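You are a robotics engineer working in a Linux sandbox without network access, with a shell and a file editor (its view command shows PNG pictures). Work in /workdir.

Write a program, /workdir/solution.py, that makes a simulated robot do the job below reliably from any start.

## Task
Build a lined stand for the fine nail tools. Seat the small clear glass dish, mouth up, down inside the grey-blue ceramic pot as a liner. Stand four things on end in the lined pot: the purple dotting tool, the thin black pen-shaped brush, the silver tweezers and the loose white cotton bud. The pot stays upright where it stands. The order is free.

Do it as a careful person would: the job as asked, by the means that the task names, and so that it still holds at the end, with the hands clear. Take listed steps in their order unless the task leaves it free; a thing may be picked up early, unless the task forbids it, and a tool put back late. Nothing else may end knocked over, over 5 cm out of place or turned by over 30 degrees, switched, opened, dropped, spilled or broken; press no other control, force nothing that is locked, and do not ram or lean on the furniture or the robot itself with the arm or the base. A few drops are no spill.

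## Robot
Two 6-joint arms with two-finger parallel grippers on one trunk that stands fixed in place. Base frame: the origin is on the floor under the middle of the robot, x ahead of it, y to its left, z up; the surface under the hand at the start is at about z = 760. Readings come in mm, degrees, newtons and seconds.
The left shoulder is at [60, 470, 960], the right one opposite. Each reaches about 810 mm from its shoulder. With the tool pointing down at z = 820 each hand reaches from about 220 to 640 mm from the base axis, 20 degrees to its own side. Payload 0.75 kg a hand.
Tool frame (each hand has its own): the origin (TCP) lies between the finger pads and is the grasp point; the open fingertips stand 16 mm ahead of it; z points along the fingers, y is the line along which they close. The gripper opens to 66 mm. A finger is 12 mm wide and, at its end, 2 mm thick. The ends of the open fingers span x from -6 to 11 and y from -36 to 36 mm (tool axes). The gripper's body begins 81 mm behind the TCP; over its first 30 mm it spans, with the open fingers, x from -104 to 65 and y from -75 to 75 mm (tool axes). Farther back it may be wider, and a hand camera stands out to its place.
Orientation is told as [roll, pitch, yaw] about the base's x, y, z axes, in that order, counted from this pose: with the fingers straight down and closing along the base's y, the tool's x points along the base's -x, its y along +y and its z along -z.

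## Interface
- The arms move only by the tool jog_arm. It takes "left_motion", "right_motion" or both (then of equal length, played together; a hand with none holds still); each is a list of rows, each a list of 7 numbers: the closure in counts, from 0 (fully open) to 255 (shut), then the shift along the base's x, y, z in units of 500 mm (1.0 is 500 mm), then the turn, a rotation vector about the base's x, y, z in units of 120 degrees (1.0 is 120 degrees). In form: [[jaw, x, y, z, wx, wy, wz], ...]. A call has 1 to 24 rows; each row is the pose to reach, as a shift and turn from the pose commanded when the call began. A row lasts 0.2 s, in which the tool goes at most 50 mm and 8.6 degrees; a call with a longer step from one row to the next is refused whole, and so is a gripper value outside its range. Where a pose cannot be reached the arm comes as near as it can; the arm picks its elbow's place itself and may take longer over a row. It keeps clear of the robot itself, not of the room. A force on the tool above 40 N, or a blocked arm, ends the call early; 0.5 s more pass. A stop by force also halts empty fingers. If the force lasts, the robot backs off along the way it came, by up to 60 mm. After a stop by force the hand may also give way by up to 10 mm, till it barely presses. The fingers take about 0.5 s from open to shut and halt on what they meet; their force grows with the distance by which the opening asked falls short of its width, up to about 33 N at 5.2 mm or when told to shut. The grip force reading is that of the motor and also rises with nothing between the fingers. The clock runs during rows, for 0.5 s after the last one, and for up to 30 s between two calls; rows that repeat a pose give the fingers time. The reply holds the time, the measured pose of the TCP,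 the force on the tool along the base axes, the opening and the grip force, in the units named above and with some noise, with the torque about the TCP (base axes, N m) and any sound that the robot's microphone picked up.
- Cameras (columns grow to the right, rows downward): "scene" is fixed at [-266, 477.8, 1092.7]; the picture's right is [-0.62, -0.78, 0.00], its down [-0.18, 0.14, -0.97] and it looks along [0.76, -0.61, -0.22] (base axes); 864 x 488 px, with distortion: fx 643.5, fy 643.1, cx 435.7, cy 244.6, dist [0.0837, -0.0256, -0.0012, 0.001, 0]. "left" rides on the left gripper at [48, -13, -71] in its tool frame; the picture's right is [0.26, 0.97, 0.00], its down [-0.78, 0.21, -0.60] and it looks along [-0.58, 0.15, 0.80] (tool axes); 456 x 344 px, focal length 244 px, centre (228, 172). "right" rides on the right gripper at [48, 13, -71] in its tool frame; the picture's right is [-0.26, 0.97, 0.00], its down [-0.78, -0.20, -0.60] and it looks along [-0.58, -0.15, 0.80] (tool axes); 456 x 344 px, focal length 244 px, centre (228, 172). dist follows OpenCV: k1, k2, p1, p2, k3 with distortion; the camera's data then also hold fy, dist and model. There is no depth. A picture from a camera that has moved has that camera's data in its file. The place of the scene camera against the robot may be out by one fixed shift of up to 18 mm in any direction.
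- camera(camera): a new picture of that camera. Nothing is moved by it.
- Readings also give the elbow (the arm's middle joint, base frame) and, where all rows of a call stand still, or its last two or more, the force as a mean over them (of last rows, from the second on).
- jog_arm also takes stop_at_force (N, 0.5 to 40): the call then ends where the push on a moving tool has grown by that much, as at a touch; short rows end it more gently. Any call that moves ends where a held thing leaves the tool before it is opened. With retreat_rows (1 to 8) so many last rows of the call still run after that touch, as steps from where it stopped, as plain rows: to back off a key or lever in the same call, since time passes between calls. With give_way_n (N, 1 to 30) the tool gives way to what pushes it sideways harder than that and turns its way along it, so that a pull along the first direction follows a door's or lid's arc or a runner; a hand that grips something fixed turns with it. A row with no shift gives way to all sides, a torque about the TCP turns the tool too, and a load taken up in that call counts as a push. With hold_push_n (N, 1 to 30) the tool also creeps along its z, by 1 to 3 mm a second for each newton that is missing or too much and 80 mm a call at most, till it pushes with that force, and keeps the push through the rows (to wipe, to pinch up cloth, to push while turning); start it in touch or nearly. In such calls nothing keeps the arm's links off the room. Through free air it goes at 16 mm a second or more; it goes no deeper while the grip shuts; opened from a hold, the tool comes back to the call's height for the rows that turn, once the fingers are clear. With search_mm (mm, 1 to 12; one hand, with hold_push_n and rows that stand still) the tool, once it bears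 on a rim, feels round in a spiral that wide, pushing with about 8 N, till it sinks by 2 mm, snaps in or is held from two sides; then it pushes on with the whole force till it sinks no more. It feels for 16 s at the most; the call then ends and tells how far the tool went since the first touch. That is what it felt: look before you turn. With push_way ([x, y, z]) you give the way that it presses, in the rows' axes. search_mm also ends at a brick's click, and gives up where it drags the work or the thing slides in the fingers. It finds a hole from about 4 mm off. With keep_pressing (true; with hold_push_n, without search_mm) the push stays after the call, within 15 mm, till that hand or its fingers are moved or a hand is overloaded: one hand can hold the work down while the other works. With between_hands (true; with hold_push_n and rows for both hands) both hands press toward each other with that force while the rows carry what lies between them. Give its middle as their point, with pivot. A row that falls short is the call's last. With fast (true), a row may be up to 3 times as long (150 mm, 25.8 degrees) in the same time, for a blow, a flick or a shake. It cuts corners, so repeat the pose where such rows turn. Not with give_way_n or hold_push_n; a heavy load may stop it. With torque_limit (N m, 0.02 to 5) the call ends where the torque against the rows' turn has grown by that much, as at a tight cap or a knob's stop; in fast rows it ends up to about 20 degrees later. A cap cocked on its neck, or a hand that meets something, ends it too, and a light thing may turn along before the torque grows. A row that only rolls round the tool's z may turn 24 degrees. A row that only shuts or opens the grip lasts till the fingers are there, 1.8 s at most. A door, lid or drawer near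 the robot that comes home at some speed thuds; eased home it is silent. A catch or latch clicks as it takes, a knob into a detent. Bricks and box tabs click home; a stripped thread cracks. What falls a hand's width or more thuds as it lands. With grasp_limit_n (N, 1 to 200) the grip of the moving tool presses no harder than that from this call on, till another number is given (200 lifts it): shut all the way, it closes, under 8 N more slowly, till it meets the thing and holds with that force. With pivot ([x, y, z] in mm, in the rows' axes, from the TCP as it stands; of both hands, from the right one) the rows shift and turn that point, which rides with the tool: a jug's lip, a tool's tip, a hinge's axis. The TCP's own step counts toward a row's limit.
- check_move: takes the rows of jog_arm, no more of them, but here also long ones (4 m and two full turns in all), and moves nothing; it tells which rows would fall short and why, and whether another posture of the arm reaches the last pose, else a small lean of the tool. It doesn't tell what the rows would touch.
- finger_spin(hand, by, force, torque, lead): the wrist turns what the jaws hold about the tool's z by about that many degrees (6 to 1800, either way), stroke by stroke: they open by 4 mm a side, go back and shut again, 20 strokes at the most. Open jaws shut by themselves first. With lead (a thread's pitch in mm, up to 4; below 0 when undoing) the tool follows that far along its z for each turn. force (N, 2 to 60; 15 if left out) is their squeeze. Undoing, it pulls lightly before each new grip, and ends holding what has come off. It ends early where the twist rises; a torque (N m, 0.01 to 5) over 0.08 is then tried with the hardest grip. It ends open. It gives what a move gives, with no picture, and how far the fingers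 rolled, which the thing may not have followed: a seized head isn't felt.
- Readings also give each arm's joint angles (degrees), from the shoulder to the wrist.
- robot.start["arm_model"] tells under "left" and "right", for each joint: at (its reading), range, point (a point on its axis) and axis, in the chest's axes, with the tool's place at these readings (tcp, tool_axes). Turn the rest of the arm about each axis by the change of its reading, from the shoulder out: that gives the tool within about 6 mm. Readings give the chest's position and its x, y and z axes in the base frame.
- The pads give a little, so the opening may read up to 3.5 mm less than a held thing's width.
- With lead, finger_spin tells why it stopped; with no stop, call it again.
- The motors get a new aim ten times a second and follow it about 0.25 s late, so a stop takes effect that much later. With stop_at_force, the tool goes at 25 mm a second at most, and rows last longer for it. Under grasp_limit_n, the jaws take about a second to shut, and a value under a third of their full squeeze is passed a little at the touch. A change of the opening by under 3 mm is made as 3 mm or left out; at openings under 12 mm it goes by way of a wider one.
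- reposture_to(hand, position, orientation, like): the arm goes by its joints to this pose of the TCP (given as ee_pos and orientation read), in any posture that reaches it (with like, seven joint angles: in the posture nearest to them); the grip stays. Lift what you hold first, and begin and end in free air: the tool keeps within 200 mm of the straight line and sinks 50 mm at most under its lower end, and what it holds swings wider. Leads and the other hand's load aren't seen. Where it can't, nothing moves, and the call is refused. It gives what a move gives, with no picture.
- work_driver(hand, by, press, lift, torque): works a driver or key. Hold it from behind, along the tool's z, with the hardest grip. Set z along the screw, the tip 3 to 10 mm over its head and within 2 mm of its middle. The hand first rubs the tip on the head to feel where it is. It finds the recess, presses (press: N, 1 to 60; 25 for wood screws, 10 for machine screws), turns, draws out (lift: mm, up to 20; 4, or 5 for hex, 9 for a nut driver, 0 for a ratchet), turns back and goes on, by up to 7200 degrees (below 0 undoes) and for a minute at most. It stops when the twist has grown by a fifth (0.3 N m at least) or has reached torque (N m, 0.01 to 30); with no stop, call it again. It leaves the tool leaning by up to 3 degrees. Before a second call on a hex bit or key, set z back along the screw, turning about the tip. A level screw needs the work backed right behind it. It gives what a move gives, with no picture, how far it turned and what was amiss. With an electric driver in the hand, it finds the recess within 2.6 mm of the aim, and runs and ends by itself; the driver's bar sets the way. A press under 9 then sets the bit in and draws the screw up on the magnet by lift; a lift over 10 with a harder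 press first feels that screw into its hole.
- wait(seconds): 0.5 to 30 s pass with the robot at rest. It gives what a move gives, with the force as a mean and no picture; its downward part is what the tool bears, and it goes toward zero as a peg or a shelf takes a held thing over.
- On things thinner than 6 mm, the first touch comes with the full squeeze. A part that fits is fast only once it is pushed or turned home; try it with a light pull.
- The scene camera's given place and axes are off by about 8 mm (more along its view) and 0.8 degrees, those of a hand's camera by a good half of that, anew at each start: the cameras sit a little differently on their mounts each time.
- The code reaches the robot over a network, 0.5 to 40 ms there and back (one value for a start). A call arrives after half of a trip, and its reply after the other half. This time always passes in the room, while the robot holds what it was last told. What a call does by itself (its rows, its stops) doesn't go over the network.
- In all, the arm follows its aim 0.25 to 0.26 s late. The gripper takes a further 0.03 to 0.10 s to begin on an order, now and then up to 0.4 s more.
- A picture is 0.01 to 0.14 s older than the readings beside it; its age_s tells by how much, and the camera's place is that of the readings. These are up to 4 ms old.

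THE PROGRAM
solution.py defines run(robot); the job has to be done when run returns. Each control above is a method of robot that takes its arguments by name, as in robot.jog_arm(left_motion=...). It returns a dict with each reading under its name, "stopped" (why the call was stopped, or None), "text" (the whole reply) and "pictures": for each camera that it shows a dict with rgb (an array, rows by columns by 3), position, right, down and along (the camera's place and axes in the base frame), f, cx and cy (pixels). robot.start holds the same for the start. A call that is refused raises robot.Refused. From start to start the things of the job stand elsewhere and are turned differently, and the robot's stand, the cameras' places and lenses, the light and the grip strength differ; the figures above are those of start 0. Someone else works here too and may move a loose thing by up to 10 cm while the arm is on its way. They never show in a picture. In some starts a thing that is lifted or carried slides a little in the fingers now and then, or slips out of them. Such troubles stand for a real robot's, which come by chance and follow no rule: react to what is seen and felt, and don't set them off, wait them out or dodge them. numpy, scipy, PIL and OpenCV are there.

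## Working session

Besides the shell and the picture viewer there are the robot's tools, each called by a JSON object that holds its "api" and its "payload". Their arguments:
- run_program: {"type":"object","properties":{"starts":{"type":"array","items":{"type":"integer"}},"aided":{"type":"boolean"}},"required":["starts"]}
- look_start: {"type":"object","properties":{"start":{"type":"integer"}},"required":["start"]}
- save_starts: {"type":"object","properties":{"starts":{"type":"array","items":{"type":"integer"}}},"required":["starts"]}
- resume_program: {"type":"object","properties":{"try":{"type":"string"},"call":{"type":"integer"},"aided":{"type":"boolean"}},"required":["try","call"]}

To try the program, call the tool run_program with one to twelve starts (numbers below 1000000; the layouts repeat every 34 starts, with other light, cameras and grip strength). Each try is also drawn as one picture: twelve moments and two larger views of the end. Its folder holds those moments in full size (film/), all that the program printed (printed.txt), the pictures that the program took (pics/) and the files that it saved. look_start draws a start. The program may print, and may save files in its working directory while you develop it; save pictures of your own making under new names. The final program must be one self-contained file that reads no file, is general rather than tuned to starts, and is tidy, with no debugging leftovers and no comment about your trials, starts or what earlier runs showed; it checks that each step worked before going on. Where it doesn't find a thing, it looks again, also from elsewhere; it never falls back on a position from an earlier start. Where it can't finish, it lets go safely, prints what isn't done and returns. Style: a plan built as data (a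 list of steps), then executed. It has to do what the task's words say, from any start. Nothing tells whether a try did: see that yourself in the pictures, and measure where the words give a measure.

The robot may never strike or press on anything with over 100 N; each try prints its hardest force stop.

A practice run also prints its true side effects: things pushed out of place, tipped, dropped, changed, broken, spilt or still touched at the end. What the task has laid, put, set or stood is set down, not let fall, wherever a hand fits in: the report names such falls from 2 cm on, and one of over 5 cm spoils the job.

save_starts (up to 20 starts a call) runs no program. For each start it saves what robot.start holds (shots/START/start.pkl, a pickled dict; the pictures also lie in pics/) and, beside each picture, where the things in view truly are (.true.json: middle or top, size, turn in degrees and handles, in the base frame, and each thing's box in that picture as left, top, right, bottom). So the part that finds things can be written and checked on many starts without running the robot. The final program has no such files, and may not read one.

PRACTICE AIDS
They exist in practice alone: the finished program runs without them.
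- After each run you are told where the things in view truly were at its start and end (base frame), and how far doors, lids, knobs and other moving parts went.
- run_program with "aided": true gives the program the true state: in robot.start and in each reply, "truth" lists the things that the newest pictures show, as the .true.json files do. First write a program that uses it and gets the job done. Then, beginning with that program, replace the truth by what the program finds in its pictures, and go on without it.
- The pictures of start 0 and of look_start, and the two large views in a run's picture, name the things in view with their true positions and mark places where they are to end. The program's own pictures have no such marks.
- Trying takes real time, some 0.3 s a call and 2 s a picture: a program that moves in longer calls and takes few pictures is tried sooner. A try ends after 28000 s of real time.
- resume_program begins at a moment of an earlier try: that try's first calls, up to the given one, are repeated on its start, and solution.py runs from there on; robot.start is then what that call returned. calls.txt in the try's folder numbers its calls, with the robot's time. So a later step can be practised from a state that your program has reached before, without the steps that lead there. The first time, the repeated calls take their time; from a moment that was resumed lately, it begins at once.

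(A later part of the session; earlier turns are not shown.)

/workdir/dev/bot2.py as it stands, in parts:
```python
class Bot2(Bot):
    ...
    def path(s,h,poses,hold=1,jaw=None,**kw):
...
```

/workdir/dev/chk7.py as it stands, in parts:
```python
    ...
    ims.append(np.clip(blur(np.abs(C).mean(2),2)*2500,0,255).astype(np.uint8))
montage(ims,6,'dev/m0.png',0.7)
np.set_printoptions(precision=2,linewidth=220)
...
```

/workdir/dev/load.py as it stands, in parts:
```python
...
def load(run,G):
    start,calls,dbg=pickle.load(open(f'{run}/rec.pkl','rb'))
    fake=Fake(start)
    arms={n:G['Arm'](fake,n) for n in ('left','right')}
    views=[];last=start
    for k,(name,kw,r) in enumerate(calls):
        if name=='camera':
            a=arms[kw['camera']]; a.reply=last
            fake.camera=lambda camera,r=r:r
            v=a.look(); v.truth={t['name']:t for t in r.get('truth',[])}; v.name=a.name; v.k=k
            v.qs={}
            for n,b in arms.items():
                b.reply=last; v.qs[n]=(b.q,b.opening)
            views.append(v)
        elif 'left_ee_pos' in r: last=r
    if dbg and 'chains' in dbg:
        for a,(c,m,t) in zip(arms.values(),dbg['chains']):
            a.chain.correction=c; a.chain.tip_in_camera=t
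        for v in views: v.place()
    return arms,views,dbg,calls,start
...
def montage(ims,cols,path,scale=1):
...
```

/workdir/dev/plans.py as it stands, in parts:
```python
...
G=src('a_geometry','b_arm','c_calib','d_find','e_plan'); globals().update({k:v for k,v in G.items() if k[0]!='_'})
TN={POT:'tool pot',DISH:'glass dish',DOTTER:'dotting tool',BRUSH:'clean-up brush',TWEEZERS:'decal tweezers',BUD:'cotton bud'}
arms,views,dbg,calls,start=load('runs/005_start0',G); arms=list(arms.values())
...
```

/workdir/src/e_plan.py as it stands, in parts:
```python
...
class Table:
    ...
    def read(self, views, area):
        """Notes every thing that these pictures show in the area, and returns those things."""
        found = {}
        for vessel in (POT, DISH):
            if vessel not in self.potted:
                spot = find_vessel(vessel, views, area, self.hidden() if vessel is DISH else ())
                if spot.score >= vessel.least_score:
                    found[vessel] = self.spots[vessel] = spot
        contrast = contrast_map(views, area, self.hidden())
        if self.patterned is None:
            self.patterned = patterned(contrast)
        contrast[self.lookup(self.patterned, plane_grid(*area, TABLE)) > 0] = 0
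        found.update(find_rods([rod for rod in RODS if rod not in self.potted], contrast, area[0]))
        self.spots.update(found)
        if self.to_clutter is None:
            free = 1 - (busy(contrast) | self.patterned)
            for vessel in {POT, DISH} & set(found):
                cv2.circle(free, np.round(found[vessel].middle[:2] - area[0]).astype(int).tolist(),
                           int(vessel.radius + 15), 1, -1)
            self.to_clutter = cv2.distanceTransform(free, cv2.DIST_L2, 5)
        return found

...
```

View /workdir/runs/007_start1/film.png

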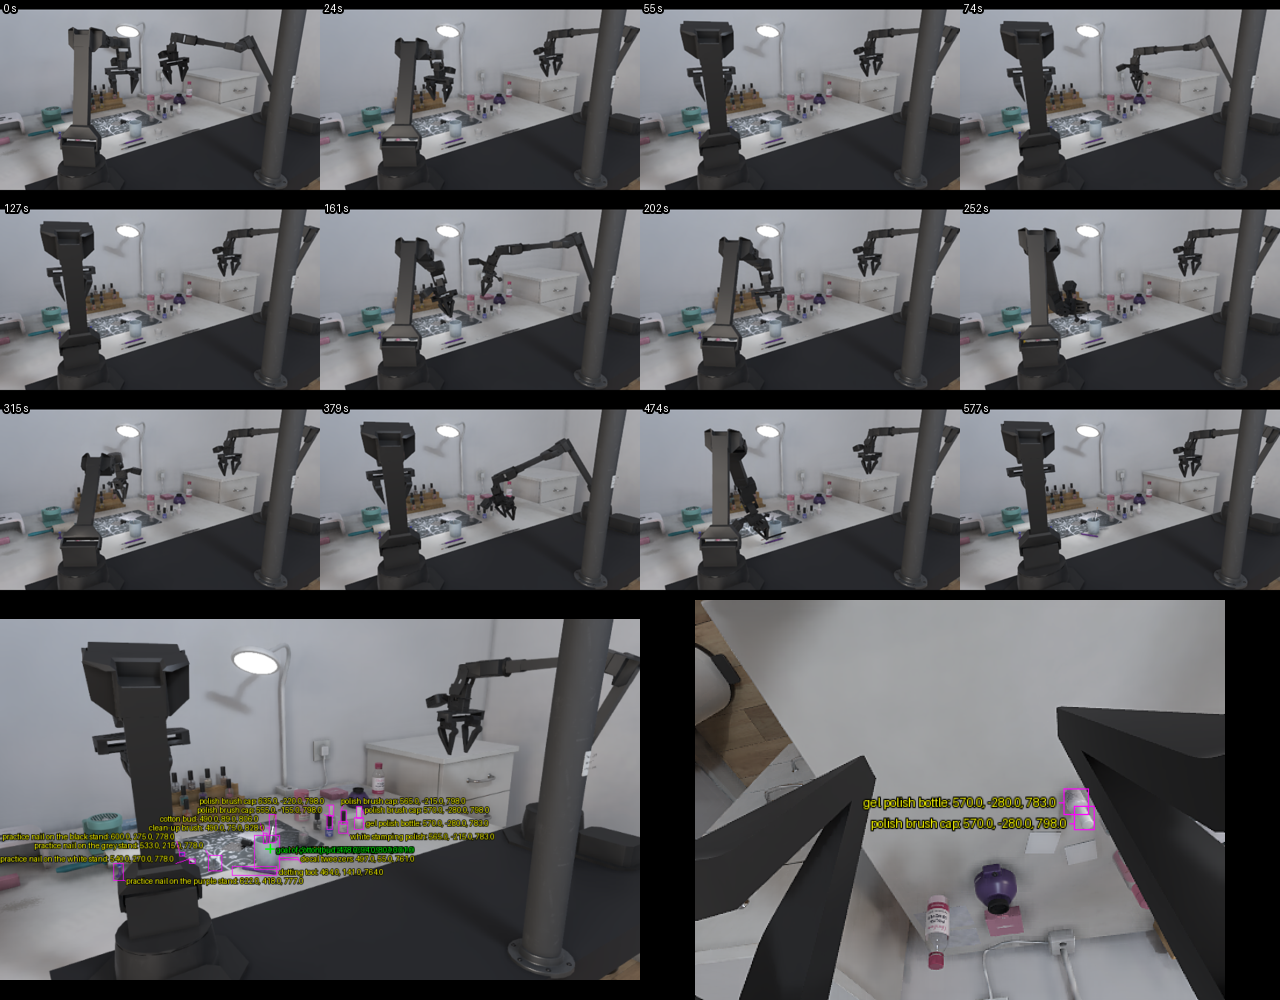

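```bash
cd /workdir && cat > dev/tl.py <<'EOF'
"""timeline of true places; pictures montage: tl.py run [from to]"""
import sys; sys.path.insert(0,'dev')
from load import *
run=sys.argv[1]
start,calls,dbg=pickle.load(open(f'{run}/rec.pkl','rb'))
N=['tool pot','glass dish','dotting tool','clean-up brush','decal tweezers','cotton bud']
if len(sys.argv)==2:
    last={}; out={n:[] for n in N}
    for k,(name,kw,r) in enumerate(calls):
        if name!='camera': continue
        for t in r.get('truth',[]):
            if t['name'] in N:
                c=np.array(t['centre']); p=last.get(t['name'])
                if p is None or np.abs(c-p[0]).max()>1.5 or abs(t['tilt']-p[1])>3:
                    out[t['name']].append(f"{k}:{c[0]:.0f},{c[1]:.0f},{c[2]:.0f}/{t['tilt']}"); last[t['name']]=(c,t['tilt'])
    for n in N: print(n,' '.join(out[n]))
    print('stops',[(k,r['stopped'][17:70]) for k,(n,kw,r) in enumerate(calls) if r['stopped']])
else:
    a=[int(x) for x in sys.argv[2:]]
    ks=[k for k,c in enumerate(calls) if c[0]=='camera' and (a[0]<=k<=a[1] if len(a)==2 else k in a)]
    ims=[]
    for k in ks:
        n=calls[k][1]['camera']; im=np.array(calls[k][2]['pictures'][n]['rgb'])
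        im=np.clip(im*(200/np.percentile(im,85)),0,255).astype(np.uint8)
        cv2.putText(im,f'{k} {n[0]}',(4,336),0,0.6,(255,255,0),2); ims.append(im)
    montage(ims,4 if len(ims)>9 else 3,'dev/m0.png'); print(ks)
EOF
for s in 1 2 12 19; do echo "== $s"; python3 dev/tl.py runs/007_start$s; done; python3 dev/tl.py runs/007_start1 76 135
```

```text
== 1
tool pot 0:440,104,795/0 268:438,106,795/0 349:469,98,796/1 357:478,94,795/0
glass dish 0:377,9,774/0 84:378,10,809/1 90:376,169,880/29 99:437,104,870/29 108:439,103,847/29 117:439,104,793/29 120:437,101,780/0 268:434,102,780/0 319:432,103,780/0 349:464,95,781/1 357:474,91,780/0
dotting tool 0:383,157,764/90 339:383,157,802/90 346:391,116,873/168 349:443,104,874/169 357:437,104,819/159 359:464,141,764/90
clean-up brush 0:340,168,764/90 292:341,168,770/87 295:341,165,810/87 302:387,119,890/163 305:442,104,896/167 314:441,103,833/163 316:447,103,832/157 319:447,86,828/148 349:478,77,829/148 357:490,75,828/148
decal tweezers 0:309,-152,765/2 248:316,-150,764/10 251:307,-148,799/11 258:412,84,882/102 261:461,107,901/105 268:470,111,836/132 270:482,107,811/117 316:482,105,810/117 319:479,92,805/112 349:491,57,761/92 357:497,55,761/92
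cotton bud 0:340,10,762/90 155:341,9,795/90 162:424,154,895/171 166:445,102,886/170 170:445,102,823/170 172:455,101,806/154 268:452,104,806/154 270:452,102,807/155 314:450,102,806/154 319:448,100,806/153 349:480,92,806/152 357:490,89,806/152
stops []
== 2
tool pot 0:503,107,795/0
glass dish 0:358,-10,774/0 81:359,-7,805/1 88:434,162,874/29 97:504,105,869/30 102:505,106,841/30 111:503,107,792/30 114:503,104,780/0
dotting tool 0:433,157,764/90
clean-up brush 0:390,167,764/90
decal tweezers 0:491,-174,765/2
cotton bud 0:390,10,762/90
stops [(145, '(left hand): the force on the tool passed its limit a')]
== 12
tool pot 0:513,101,795/0
glass dish 0:486,-78,774/0 82:485,-76,807/2 97:344,18,774/0 112:344,20,807/0 118:364,127,874/29 126:423,58,869/30 131:424,59,843/30 139:423,59,792/30 142:426,49,778/14
dotting tool 0:433,107,764/90 142:438,111,764/90
clean-up brush 0:390,118,764/90
decal tweezers 0:419,-67,765/2 212:415,-68,765/10 215:414,-63,785/9
cotton bud 0:390,-40,762/90 177:386,-37,781/92 184:410,112,899/170 186:432,61,887/171 189:432,61,828/170 191:438,53,796/139
stops [(216, '(left hand): the held thing left the tool; the comman')]
== 19
tool pot 0:484,-18,795/0
glass dish 0:478,-191,774/0 85:479,-189,806/2 90:464,-182,874/30 94:538,-127,870/30 103:539,-128,843/30 107:538,-127,792/30 110:537,-113,774/0
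dotting tool 0:433,107,764/90
clean-up brush 0:390,118,764/90
decal tweezers 0:376,-208,765/2
cotton bud 0:390,-40,762/90
stops []
[81, 84, 90, 91, 99, 100, 108, 117, 118, 120, 123, 129, 132, 135]
```

View /workdir/dev/m0.png

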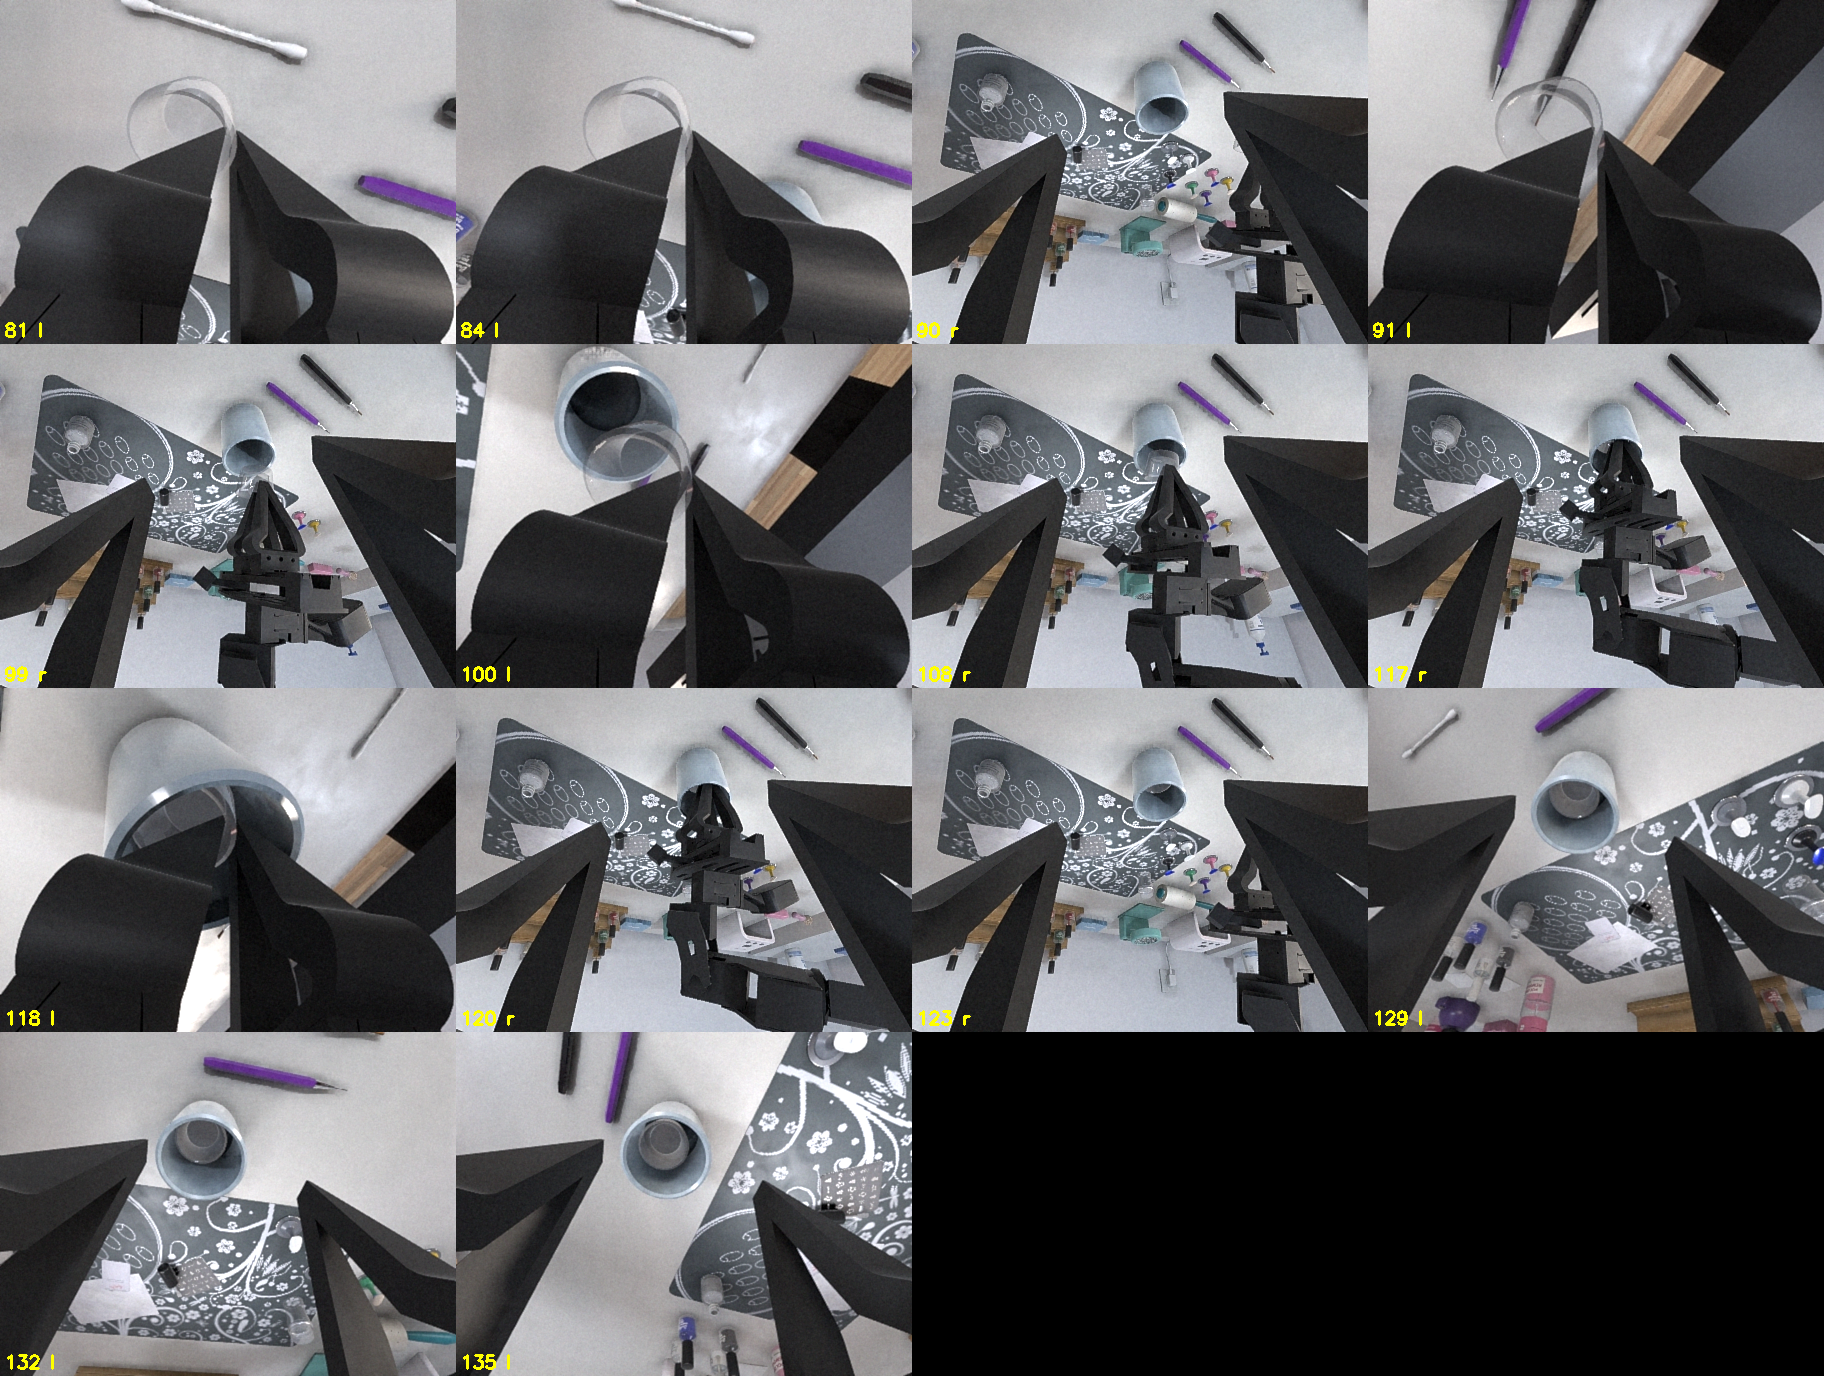

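```bash
cd /workdir && wc -l src/*.py dev/*.py && cat src/a_geometry.py src/b_arm.py
```

```text
  197 src/a_geometry.py
  200 src/b_arm.py
   97 src/c_calib.py
  189 src/d_find.py
  265 src/e_plan.py
  213 src/f_job.py
   70 dev/ba.py
   36 dev/base.py
   35 dev/bot2.py
   24 dev/chk1.py
    9 dev/chk2.py
   17 dev/chk3.py
   20 dev/chk4.py
   38 dev/chk5.py
   23 dev/chk6.py
   25 dev/chk7.py
   15 dev/chk8.py
   19 dev/crops.py
   23 dev/dishfit.py
   14 dev/fitq.py
   23 dev/kin.py
   50 dev/load.py
    9 dev/mont.py
   38 dev/plans.py
   31 dev/pnp0.py
   31 dev/rec.py
   37 dev/t1.py
   48 dev/t2.py
   13 dev/tab.py
   26 dev/tl.py
 1835 total
import functools
import itertools
from dataclasses import dataclass

import cv2
import numpy as np
from scipy import ndimage
from scipy.optimize import minimize
from scipy.spatial.distance import cdist
from scipy.spatial.transform import Rotation

# ------------------------------------------------------------------------------------------
# Dimensions (mm and degrees).  The "hand frame" has the tool's axes and its origin in the
# middle of the fingertips' ends.
# ------------------------------------------------------------------------------------------
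TABLE = 760.0
MAT = TABLE + 1.0
FULL_OPENING = 66.0
TIP_WIDTH = 11.0
TIP_IN_TOOL = np.array([2.5, 0.0, 16.0])
DOWN = np.diag([-1.0, 1.0, -1.0])  # tool axes at orientation [0, 0, 0]
UP = np.array([0.0, 0.0, 1.0])
# Sections of a finger: distance behind the tip, from x, to x, inner y, outer y.
FINGER = np.array([[0, -5.5, 5.5, 0, 1.2], [50, -23.5, 18, 2, 23.5], [70, -30, 29, 4, 28],
                   [97, -30, 29, 4, 29]])
# Boxes round the rest of the hand: x, y and z ranges.
HAND_BOXES = [((-32, 24), (-76, 76), (-128, -96)), ((-108, -55), (-24, 24), (-150, -104)),
              ((30, 64), (-26, 26), (-128, -92)), ((-45, 40), (-45, 45), (-235, -128))]


class Trouble(Exception):
    """A step did not work; the text says why."""


def unit(v):
    return np.asarray(v, float) / np.linalg.norm(v)


def turn(vector):
    """The rotation matrix of a rotation vector in degrees."""
    return cv2.Rodrigues(np.radians(np.asarray(vector, float)))[0]


def turn_vector(matrix):
    return Rotation.from_matrix(matrix).as_rotvec(degrees=True)


def about_x(angle):
    return turn([angle, 0, 0])


def about_y(angle):
    return turn([0, angle, 0])


def about_z(angle):
    return turn([0, 0, angle])


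def heading(angle):
    return np.array([np.cos(np.radians(angle)), np.sin(np.radians(angle)), 0.0])


def bearing(vector):
    return np.degrees(np.arctan2(vector[1], vector[0]))


def at_height(point, z):
    return np.array([point[0], point[1], z], float)


def hand_axes(yaw, pitch=0.0, roll=0.0):
    """Fingers down, camera on the side opposite to `yaw`; a positive pitch lifts the camera."""
    return about_z(yaw) @ DOWN @ about_x(roll) @ about_y(pitch)


def finger_points(opening, sign, step=6.0):
    """Points on the outline of one finger, in the hand frame."""
    back = np.r_[np.arange(0, FINGER[-1, 0], step), FINGER[:, 0]]
    x0, x1, inner, outer = (np.interp(back, FINGER[:, 0], FINGER[:, k]) for k in range(1, 5))
    return np.vstack([np.c_[x0 + (x1 - x0) * share, sign * (y + opening / 2), -back]
                      for share in np.linspace(0, 1, 5) for y in (inner, outer)])


def finger_parts(tip, axes, opening):
    """Both fingers in the room, as convex bodies."""
    fingers = [finger_points(opening, sign) for sign in (1, -1)]
    return [tip + points[way * (points[:, 2] + FINGER[1, 0]) >= 0] @ axes.T for points in fingers for way in (1, -1)]


@functools.lru_cache(maxsize=64)
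def hand_points(opening):
    """Points on the whole hand, in the hand frame."""
    body = [point for box in HAND_BOXES for point in
            itertools.product(*(np.linspace(low, high, int((high - low) / 25) + 2) for low, high in box))]
    return np.vstack([finger_points(opening, 1), finger_points(opening, -1), body])


def circle(middle, radius, z):
    return np.array([at_height(middle, z) + radius * heading(angle) for angle in range(0, 360, 15)])


# ------------------------------------------------------------------------------------------
# An arm's kinematics
# ------------------------------------------------------------------------------------------
class Chain:
    """A six-joint arm as its motors read it, and the correction that gives its true pose.

    The correction holds joint offsets (6), the base's shift (3) and turn (3), and the
    camera's shift (3) and turn (3) on its mount.
    """
    SPREAD = np.r_[1.5, 1.2, 1.2, 3, 2.5, 3, 8, 8, 6, [0.3] * 3, [5] * 3, [0.5] * 3]
    LINK_TO_TOOL = np.array([[0.0, 0, 1], [0, 1, 0], [-1, 0, 0]])

    def __init__(self, model, chest):
        _, shoulder, _, elbow, _, wrist, _ = np.array(model["point"])
        self.side = np.sign(model["axis"][0][2])
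        self.shoulder = shoulder + chest
        self.upper = np.linalg.norm(elbow - shoulder)
        self.fore = np.linalg.norm(wrist - elbow)
        self.hand = np.linalg.norm(model["tcp"] - wrist)
        slope = np.degrees(np.arcsin((elbow - shoulder)[2] / self.upper))
        lean = (90 - slope) * np.sign((elbow - shoulder)[:2] @ (wrist - shoulder)[:2])
        self.kink = lean - model["at"][1]
        self.limits = np.delete(model["range"], 2, 0)
        self.correction = np.zeros(len(self.SPREAD))
        self.mount = None            # the camera's place and axes in the tool frame
        self.tip_in_camera = None

    def forward(self, q):
        waist = about_z(self.side * q[0])
        fore = waist @ about_y(q[1] + q[2] - 90)
        axes = (fore @ about_x(self.side * q[3]) @ about_y(q[4]) @ about_x(self.side * q[5])
                @ self.LINK_TO_TOOL)
        upper = waist @ about_y(q[1] + self.kink - 90)
        return (self.shoulder + upper[:, 0] * self.upper + fore[:, 0] * self.fore
                + axes[:, 2] * self.hand), axes

    def inverse(self, position, axes):
        """Joint angles for a tool pose; the arm is left stretched where it is too short."""
        wrist = position - axes[:, 2] * self.hand - self.shoulder
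        span = np.linalg.norm(wrist)
        bend = [np.degrees(np.arccos(np.clip((a * a + span * span - b * b) / (2 * a * span), -1, 1)))
                for a, b in ((self.upper, self.fore), (self.fore, self.upper))]
        shoulder = 90 - self.kink - np.degrees(np.arcsin(wrist[2] / span)) - bend[0]
        elbow = sum(bend) + self.kink
        rest = ((about_z(bearing(wrist)) @ about_y(shoulder + elbow - 90)).T @ axes
                @ self.LINK_TO_TOOL.T)
        roll, pitch, spin = np.degrees([np.arctan2(rest[1, 0], -rest[2, 0]),
                                        np.arccos(np.clip(rest[0, 0], -1, 1)),
                                        np.arctan2(rest[0, 1], rest[0, 2])])
        return np.array([self.side * bearing(wrist), shoulder, elbow, self.side * roll, pitch,
                         self.side * spin])

    def true_tool(self, q, correction):
        position, axes = self.forward(q + correction[:6])
        base = turn(correction[9:12])
        return self.shoulder + correction[6:9] + base @ (position - self.shoulder), base @ axes

    def true_mount(self, correction):
        return self.mount[0] + correction[12:15], turn(correction[15:18]) @ self.mount[1]

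    def camera(self, q, correction=None):
        correction = self.correction if correction is None else correction
        position, axes = self.true_tool(q, correction)
        place, view_axes = self.true_mount(correction)
        return position + axes @ place, axes @ view_axes

    def tip_offset(self):
        if self.tip_in_camera is None:
            return TIP_IN_TOOL
        place, view_axes = self.true_mount(self.correction)
        return place + view_axes @ self.tip_in_camera

    def pose(self, q):
        """The true hand frame at these joint readings."""
        position, axes = self.true_tool(q, self.correction)
        return position + axes @ self.tip_offset(), axes

    def solve(self, tip, axes):
        """The joint readings at which the hand frame truly has this pose."""
        base = turn(self.correction[9:12])
        position = tip - axes @ self.tip_offset() - self.correction[6:9] - self.shoulder
        return self.inverse(self.shoulder + base.T @ position, base.T @ axes) - self.correction[:6]

    def ease(self, q):
        """How many degrees a posture keeps from limits, a stretched arm and a straight wrist."""
        return min((q - self.limits[:, 0]).min() - 4, (self.limits[:, 1] - q).min() - 4,
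                   q[2] - self.kink - 14, q[4] - 16)

    def outline(self, q):
        """Points on the open hand and round the forearm."""
        tip, axes = self.pose(q)
        wrist = tip - axes[:, 2] * (self.hand + TIP_IN_TOOL[2])
        elbow = self.shoulder + (about_z(self.side * q[0]) @ about_y(q[1] + self.kink - 90))[:, 0] * self.upper
        forearm = np.linspace(wrist, elbow, 8)[:, None] + 40 * np.vstack([np.eye(3), -np.eye(3)])
        return np.vstack([tip + hand_points(FULL_OPENING)[::3] @ axes.T, *forearm])
# ------------------------------------------------------------------------------------------
# Pictures
# ------------------------------------------------------------------------------------------
class View:
    """A hand camera's picture, placed by the arm's latest correction."""

    def __init__(self, chain, picture, opening):
        self.chain, self.rgb, self.opening = chain, np.asarray(picture["rgb"]), opening
        self.shade = np.log(self.rgb.mean(axis=2, dtype=np.float32) + 8)
        self.focal = picture["f"]
        self.centre = np.array([picture["cx"], picture["cy"]]) - 0.5
        axes = np.c_[picture["right"], picture["down"], picture["along"]] @ chain.mount[1].T
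        self.q = chain.inverse(picture["position"] - axes @ chain.mount[0], axes)
        self.place()

    def place(self):
        self.origin, self.axes = self.chain.camera(self.q)
        self.free = np.pad(np.ones(np.subtract(self.shade.shape, 4), np.uint8), 2)
        if self.chain.tip_in_camera is not None:
            self.free = self.without(finger_parts(*self.chain.pose(self.q), self.opening))

    def without(self, bodies):
        """The free pixels that none of these convex bodies covers."""
        free = self.free.copy()
        for points in bodies:
            points = points[(points - self.origin) @ self.axes[:, 2] > 8]
            if len(points) > 2:
                hull = cv2.convexHull(np.round(self.project(points)).astype(np.int32))
                cv2.fillConvexPoly(free, hull, 0)
                cv2.polylines(free, [hull], True, 0, 6)
        return free

    def project(self, points):
        local = (points - self.origin) @ self.axes
        return self.centre + self.focal * local[..., :2] / np.maximum(local[..., 2:], 1.0)

    def rays(self, pixels):
        flat = (np.asarray(pixels, float) - self.centre) / self.focal
        return np.concatenate([flat, np.ones_like(flat[..., :1])], -1)

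    def sample(self, image, points, interpolation=cv2.INTER_LINEAR):
        """The image's values at a two-dimensional array of points in the room."""
        pixels = self.project(points).astype(np.float32)
        return cv2.remap(image, pixels[..., 0], pixels[..., 1], interpolation,
                         borderMode=cv2.BORDER_REPLICATE)

    def shows(self, points, hidden=()):
        return self.sample(self.without(hidden), points, cv2.INTER_NEAREST) > 0

    def weight(self, points, hidden=()):
        """How well the picture shows these points of a level plane: about 1 from 250 mm above."""
        offset = (points - self.origin).astype(np.float32)
        square = np.sum(offset ** 2, axis=-1)
        return self.shows(points, hidden) * np.minimum((250 * offset[..., 2] / square) ** 2, 2)


# ------------------------------------------------------------------------------------------
# Moving an arm
# ------------------------------------------------------------------------------------------
class Arm:
    """Moves one arm in terms of its true hand frame, allowing for sag and friction."""
    PLAY = np.array([0.1, 1.55, 0.7, 0.1, 0.0, 0.0])  # lost motion of a joint that turns back
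    STILL = np.array([0.06, 0.07, 0.09, 0.25, 0.2, 0.5])

    def __init__(self, robot, name):
        self.robot, self.name, self.reply = robot, name, robot.start
        self.chain = Chain(robot.start["arm_model"][name], robot.start["chest position"])
        self.jaw = 0.0
        self.load = np.zeros((0, 3))     # points of what is held, in the hand frame
        self.forget_command()

    def forget_command(self):
        self.command = self.q
        self.way = np.zeros(6)

    def read_pose(self):
        angles = self.reply[self.name + "_orientation"]
        return (np.array(self.reply[self.name + "_ee_pos"]),
                Rotation.from_euler("xyz", angles, degrees=True).as_matrix() @ DOWN)

    @property
    def q(self):
        return self.chain.inverse(*self.read_pose())

    @property
    def pose(self):
        return self.chain.pose(self.q)

    @property
    def opening(self):
        return self.reply[self.name + "_grip_width"]

    def look(self):
        picture = self.robot.camera(camera=self.name)["pictures"][self.name]
        if self.chain.mount is None:
            position, axes = self.read_pose()
            view_axes = np.c_[picture["right"], picture["down"], picture["along"]]
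            self.chain.mount = (axes.T @ (picture["position"] - position),
                                Rotation.from_matrix(axes.T @ view_axes).as_matrix())
        return View(self.chain, picture, self.opening)

    def send(self, commands):
        """Plays joint commands as rows of jog_arm."""
        poses = [self.chain.forward(self.command)]
        steps = []
        for start, end in zip([self.command] + commands, commands):
            goal = self.chain.forward(end)
            count = int(max(np.linalg.norm(goal[0] - poses[-1][0]) / 46,
                            np.linalg.norm(turn_vector(goal[1] @ poses[-1][1].T)) / 8.0)) + 1
            for k in range(1, count + 1):
                steps.append(start + (end - start) * k / count)
                poses.append(self.chain.forward(steps[-1]))
        for first in range(0, len(steps), 20):
            position, axes = poses[first]
            rows = [[float(v) for v in (self.jaw, *((p - position) / 500), *(turn_vector(a @ axes.T) / 120))]
                    for p, a in poses[first + 1:first + 21]]
            self.reply = self.robot.jog_arm(**{self.name + "_motion": rows})
            self.command = steps[first + len(rows) - 1]
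            if self.reply["stopped"]:
                self.forget_command()
                raise Trouble(f"the {self.name} arm was stopped: {self.reply['stopped']}")

    def follow(self, path):
        """Goes through these joint readings, leading each joint by its present lag."""
        previous = self.q
        lead = self.command - previous
        commands = []
        for q in path:
            moving = np.abs(q - previous) > self.STILL
            way = np.where(moving, np.sign(q - previous), self.way)
            lead = lead + (way - self.way) * self.PLAY / 2
            previous = np.where(moving, q, previous)
            self.way = way
            commands.append(previous + lead)
        self.send(commands + commands[-1:])

    def straight(self, start, tip, axes, step):
        """Joint readings along a straight line from a pose."""
        swing = turn_vector(axes @ start[1].T)
        count = int(max(np.linalg.norm(tip - start[0]) / step, np.linalg.norm(swing) / 5)) + 1
        return [self.chain.solve(start[0] + (tip - start[0]) * k / count, turn(swing * k / count) @ start[1])
                for k in range(1, count + 1)]

    def slide(self, tip, axes, step=15.0, within=np.inf):
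        """Moves in a straight line, and then trims until the tip is `within` so many mm."""
        self.follow(self.straight(self.pose, tip, axes, step))
        for _ in range(6):
            if np.linalg.norm(self.pose[0] - tip) < within:
                break
            self.follow([self.chain.solve(tip, axes)])

    def lower(self, tip, axes):
        """Comes straight down to a pose at which the hand or its load may just touch."""
        self.slide(tip + 9 * UP, axes, step=10.0, within=1.5)
        self.slide(tip, axes, step=3.0)
        for _ in range(4):
            if self.pose[0][2] < tip[2] + 0.6:
                break
            self.follow([self.chain.solve(tip - 0.5 * UP, axes)])

    def lowest(self, q):
        tip, axes = self.chain.pose(q)
        return tip[2] + (np.vstack([hand_points(round(self.opening)), self.load]) @ axes[2]).min()

    def raised(self, q, height):
        """The posture lifted at the shoulder, if need be, until all is above this height."""
        q = q.copy()
        while self.lowest(q) < height:
            q[1] -= 0.3
        return q

    def way_up(self, q, height):
        """Postures straight up from this one, to that height or as far as the arm reaches."""
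        tip, axes = self.chain.pose(q)
        rise = max(height - self.lowest(q), 0.0)
        path = self.straight((tip, axes), tip + rise * UP, axes, 25.0)
        return [q] + list(itertools.takewhile(lambda p: self.chain.ease(p) > -6, path))

    def travel(self, tip, axes, height):
        """Goes up, over everything lower than `height`, and down to a pose in free air."""
        goal = self.chain.solve(np.asarray(tip, float), axes)
        if self.chain.ease(goal) < -4:
            raise Trouble(f"the {self.name} hand cannot reach {np.round(tip)}")
        up, down = self.way_up(self.q, height), self.way_up(goal, height)[::-1]
        change = down[0] - up[-1]
        count = int(max(np.abs(change[:3]).max() / 4, np.linalg.norm(change[3:]) / 7)) + 1
        over = [self.raised(up[-1] + change * k / count, height) for k in range(count + 1)]
        self.follow(up[1:] + over + down)

    @property
    def rest_pose(self):
        return self.chain.shoulder + [240, self.chain.side * 60, 60], DOWN

    def grip(self, opening):
        self.jaw = float(np.clip(255 * (1 - opening / FULL_OPENING), 0, 255))
        self.send([self.command] * 3)

    def look_still(self):
        self.send([self.command])
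        return self.look()
```

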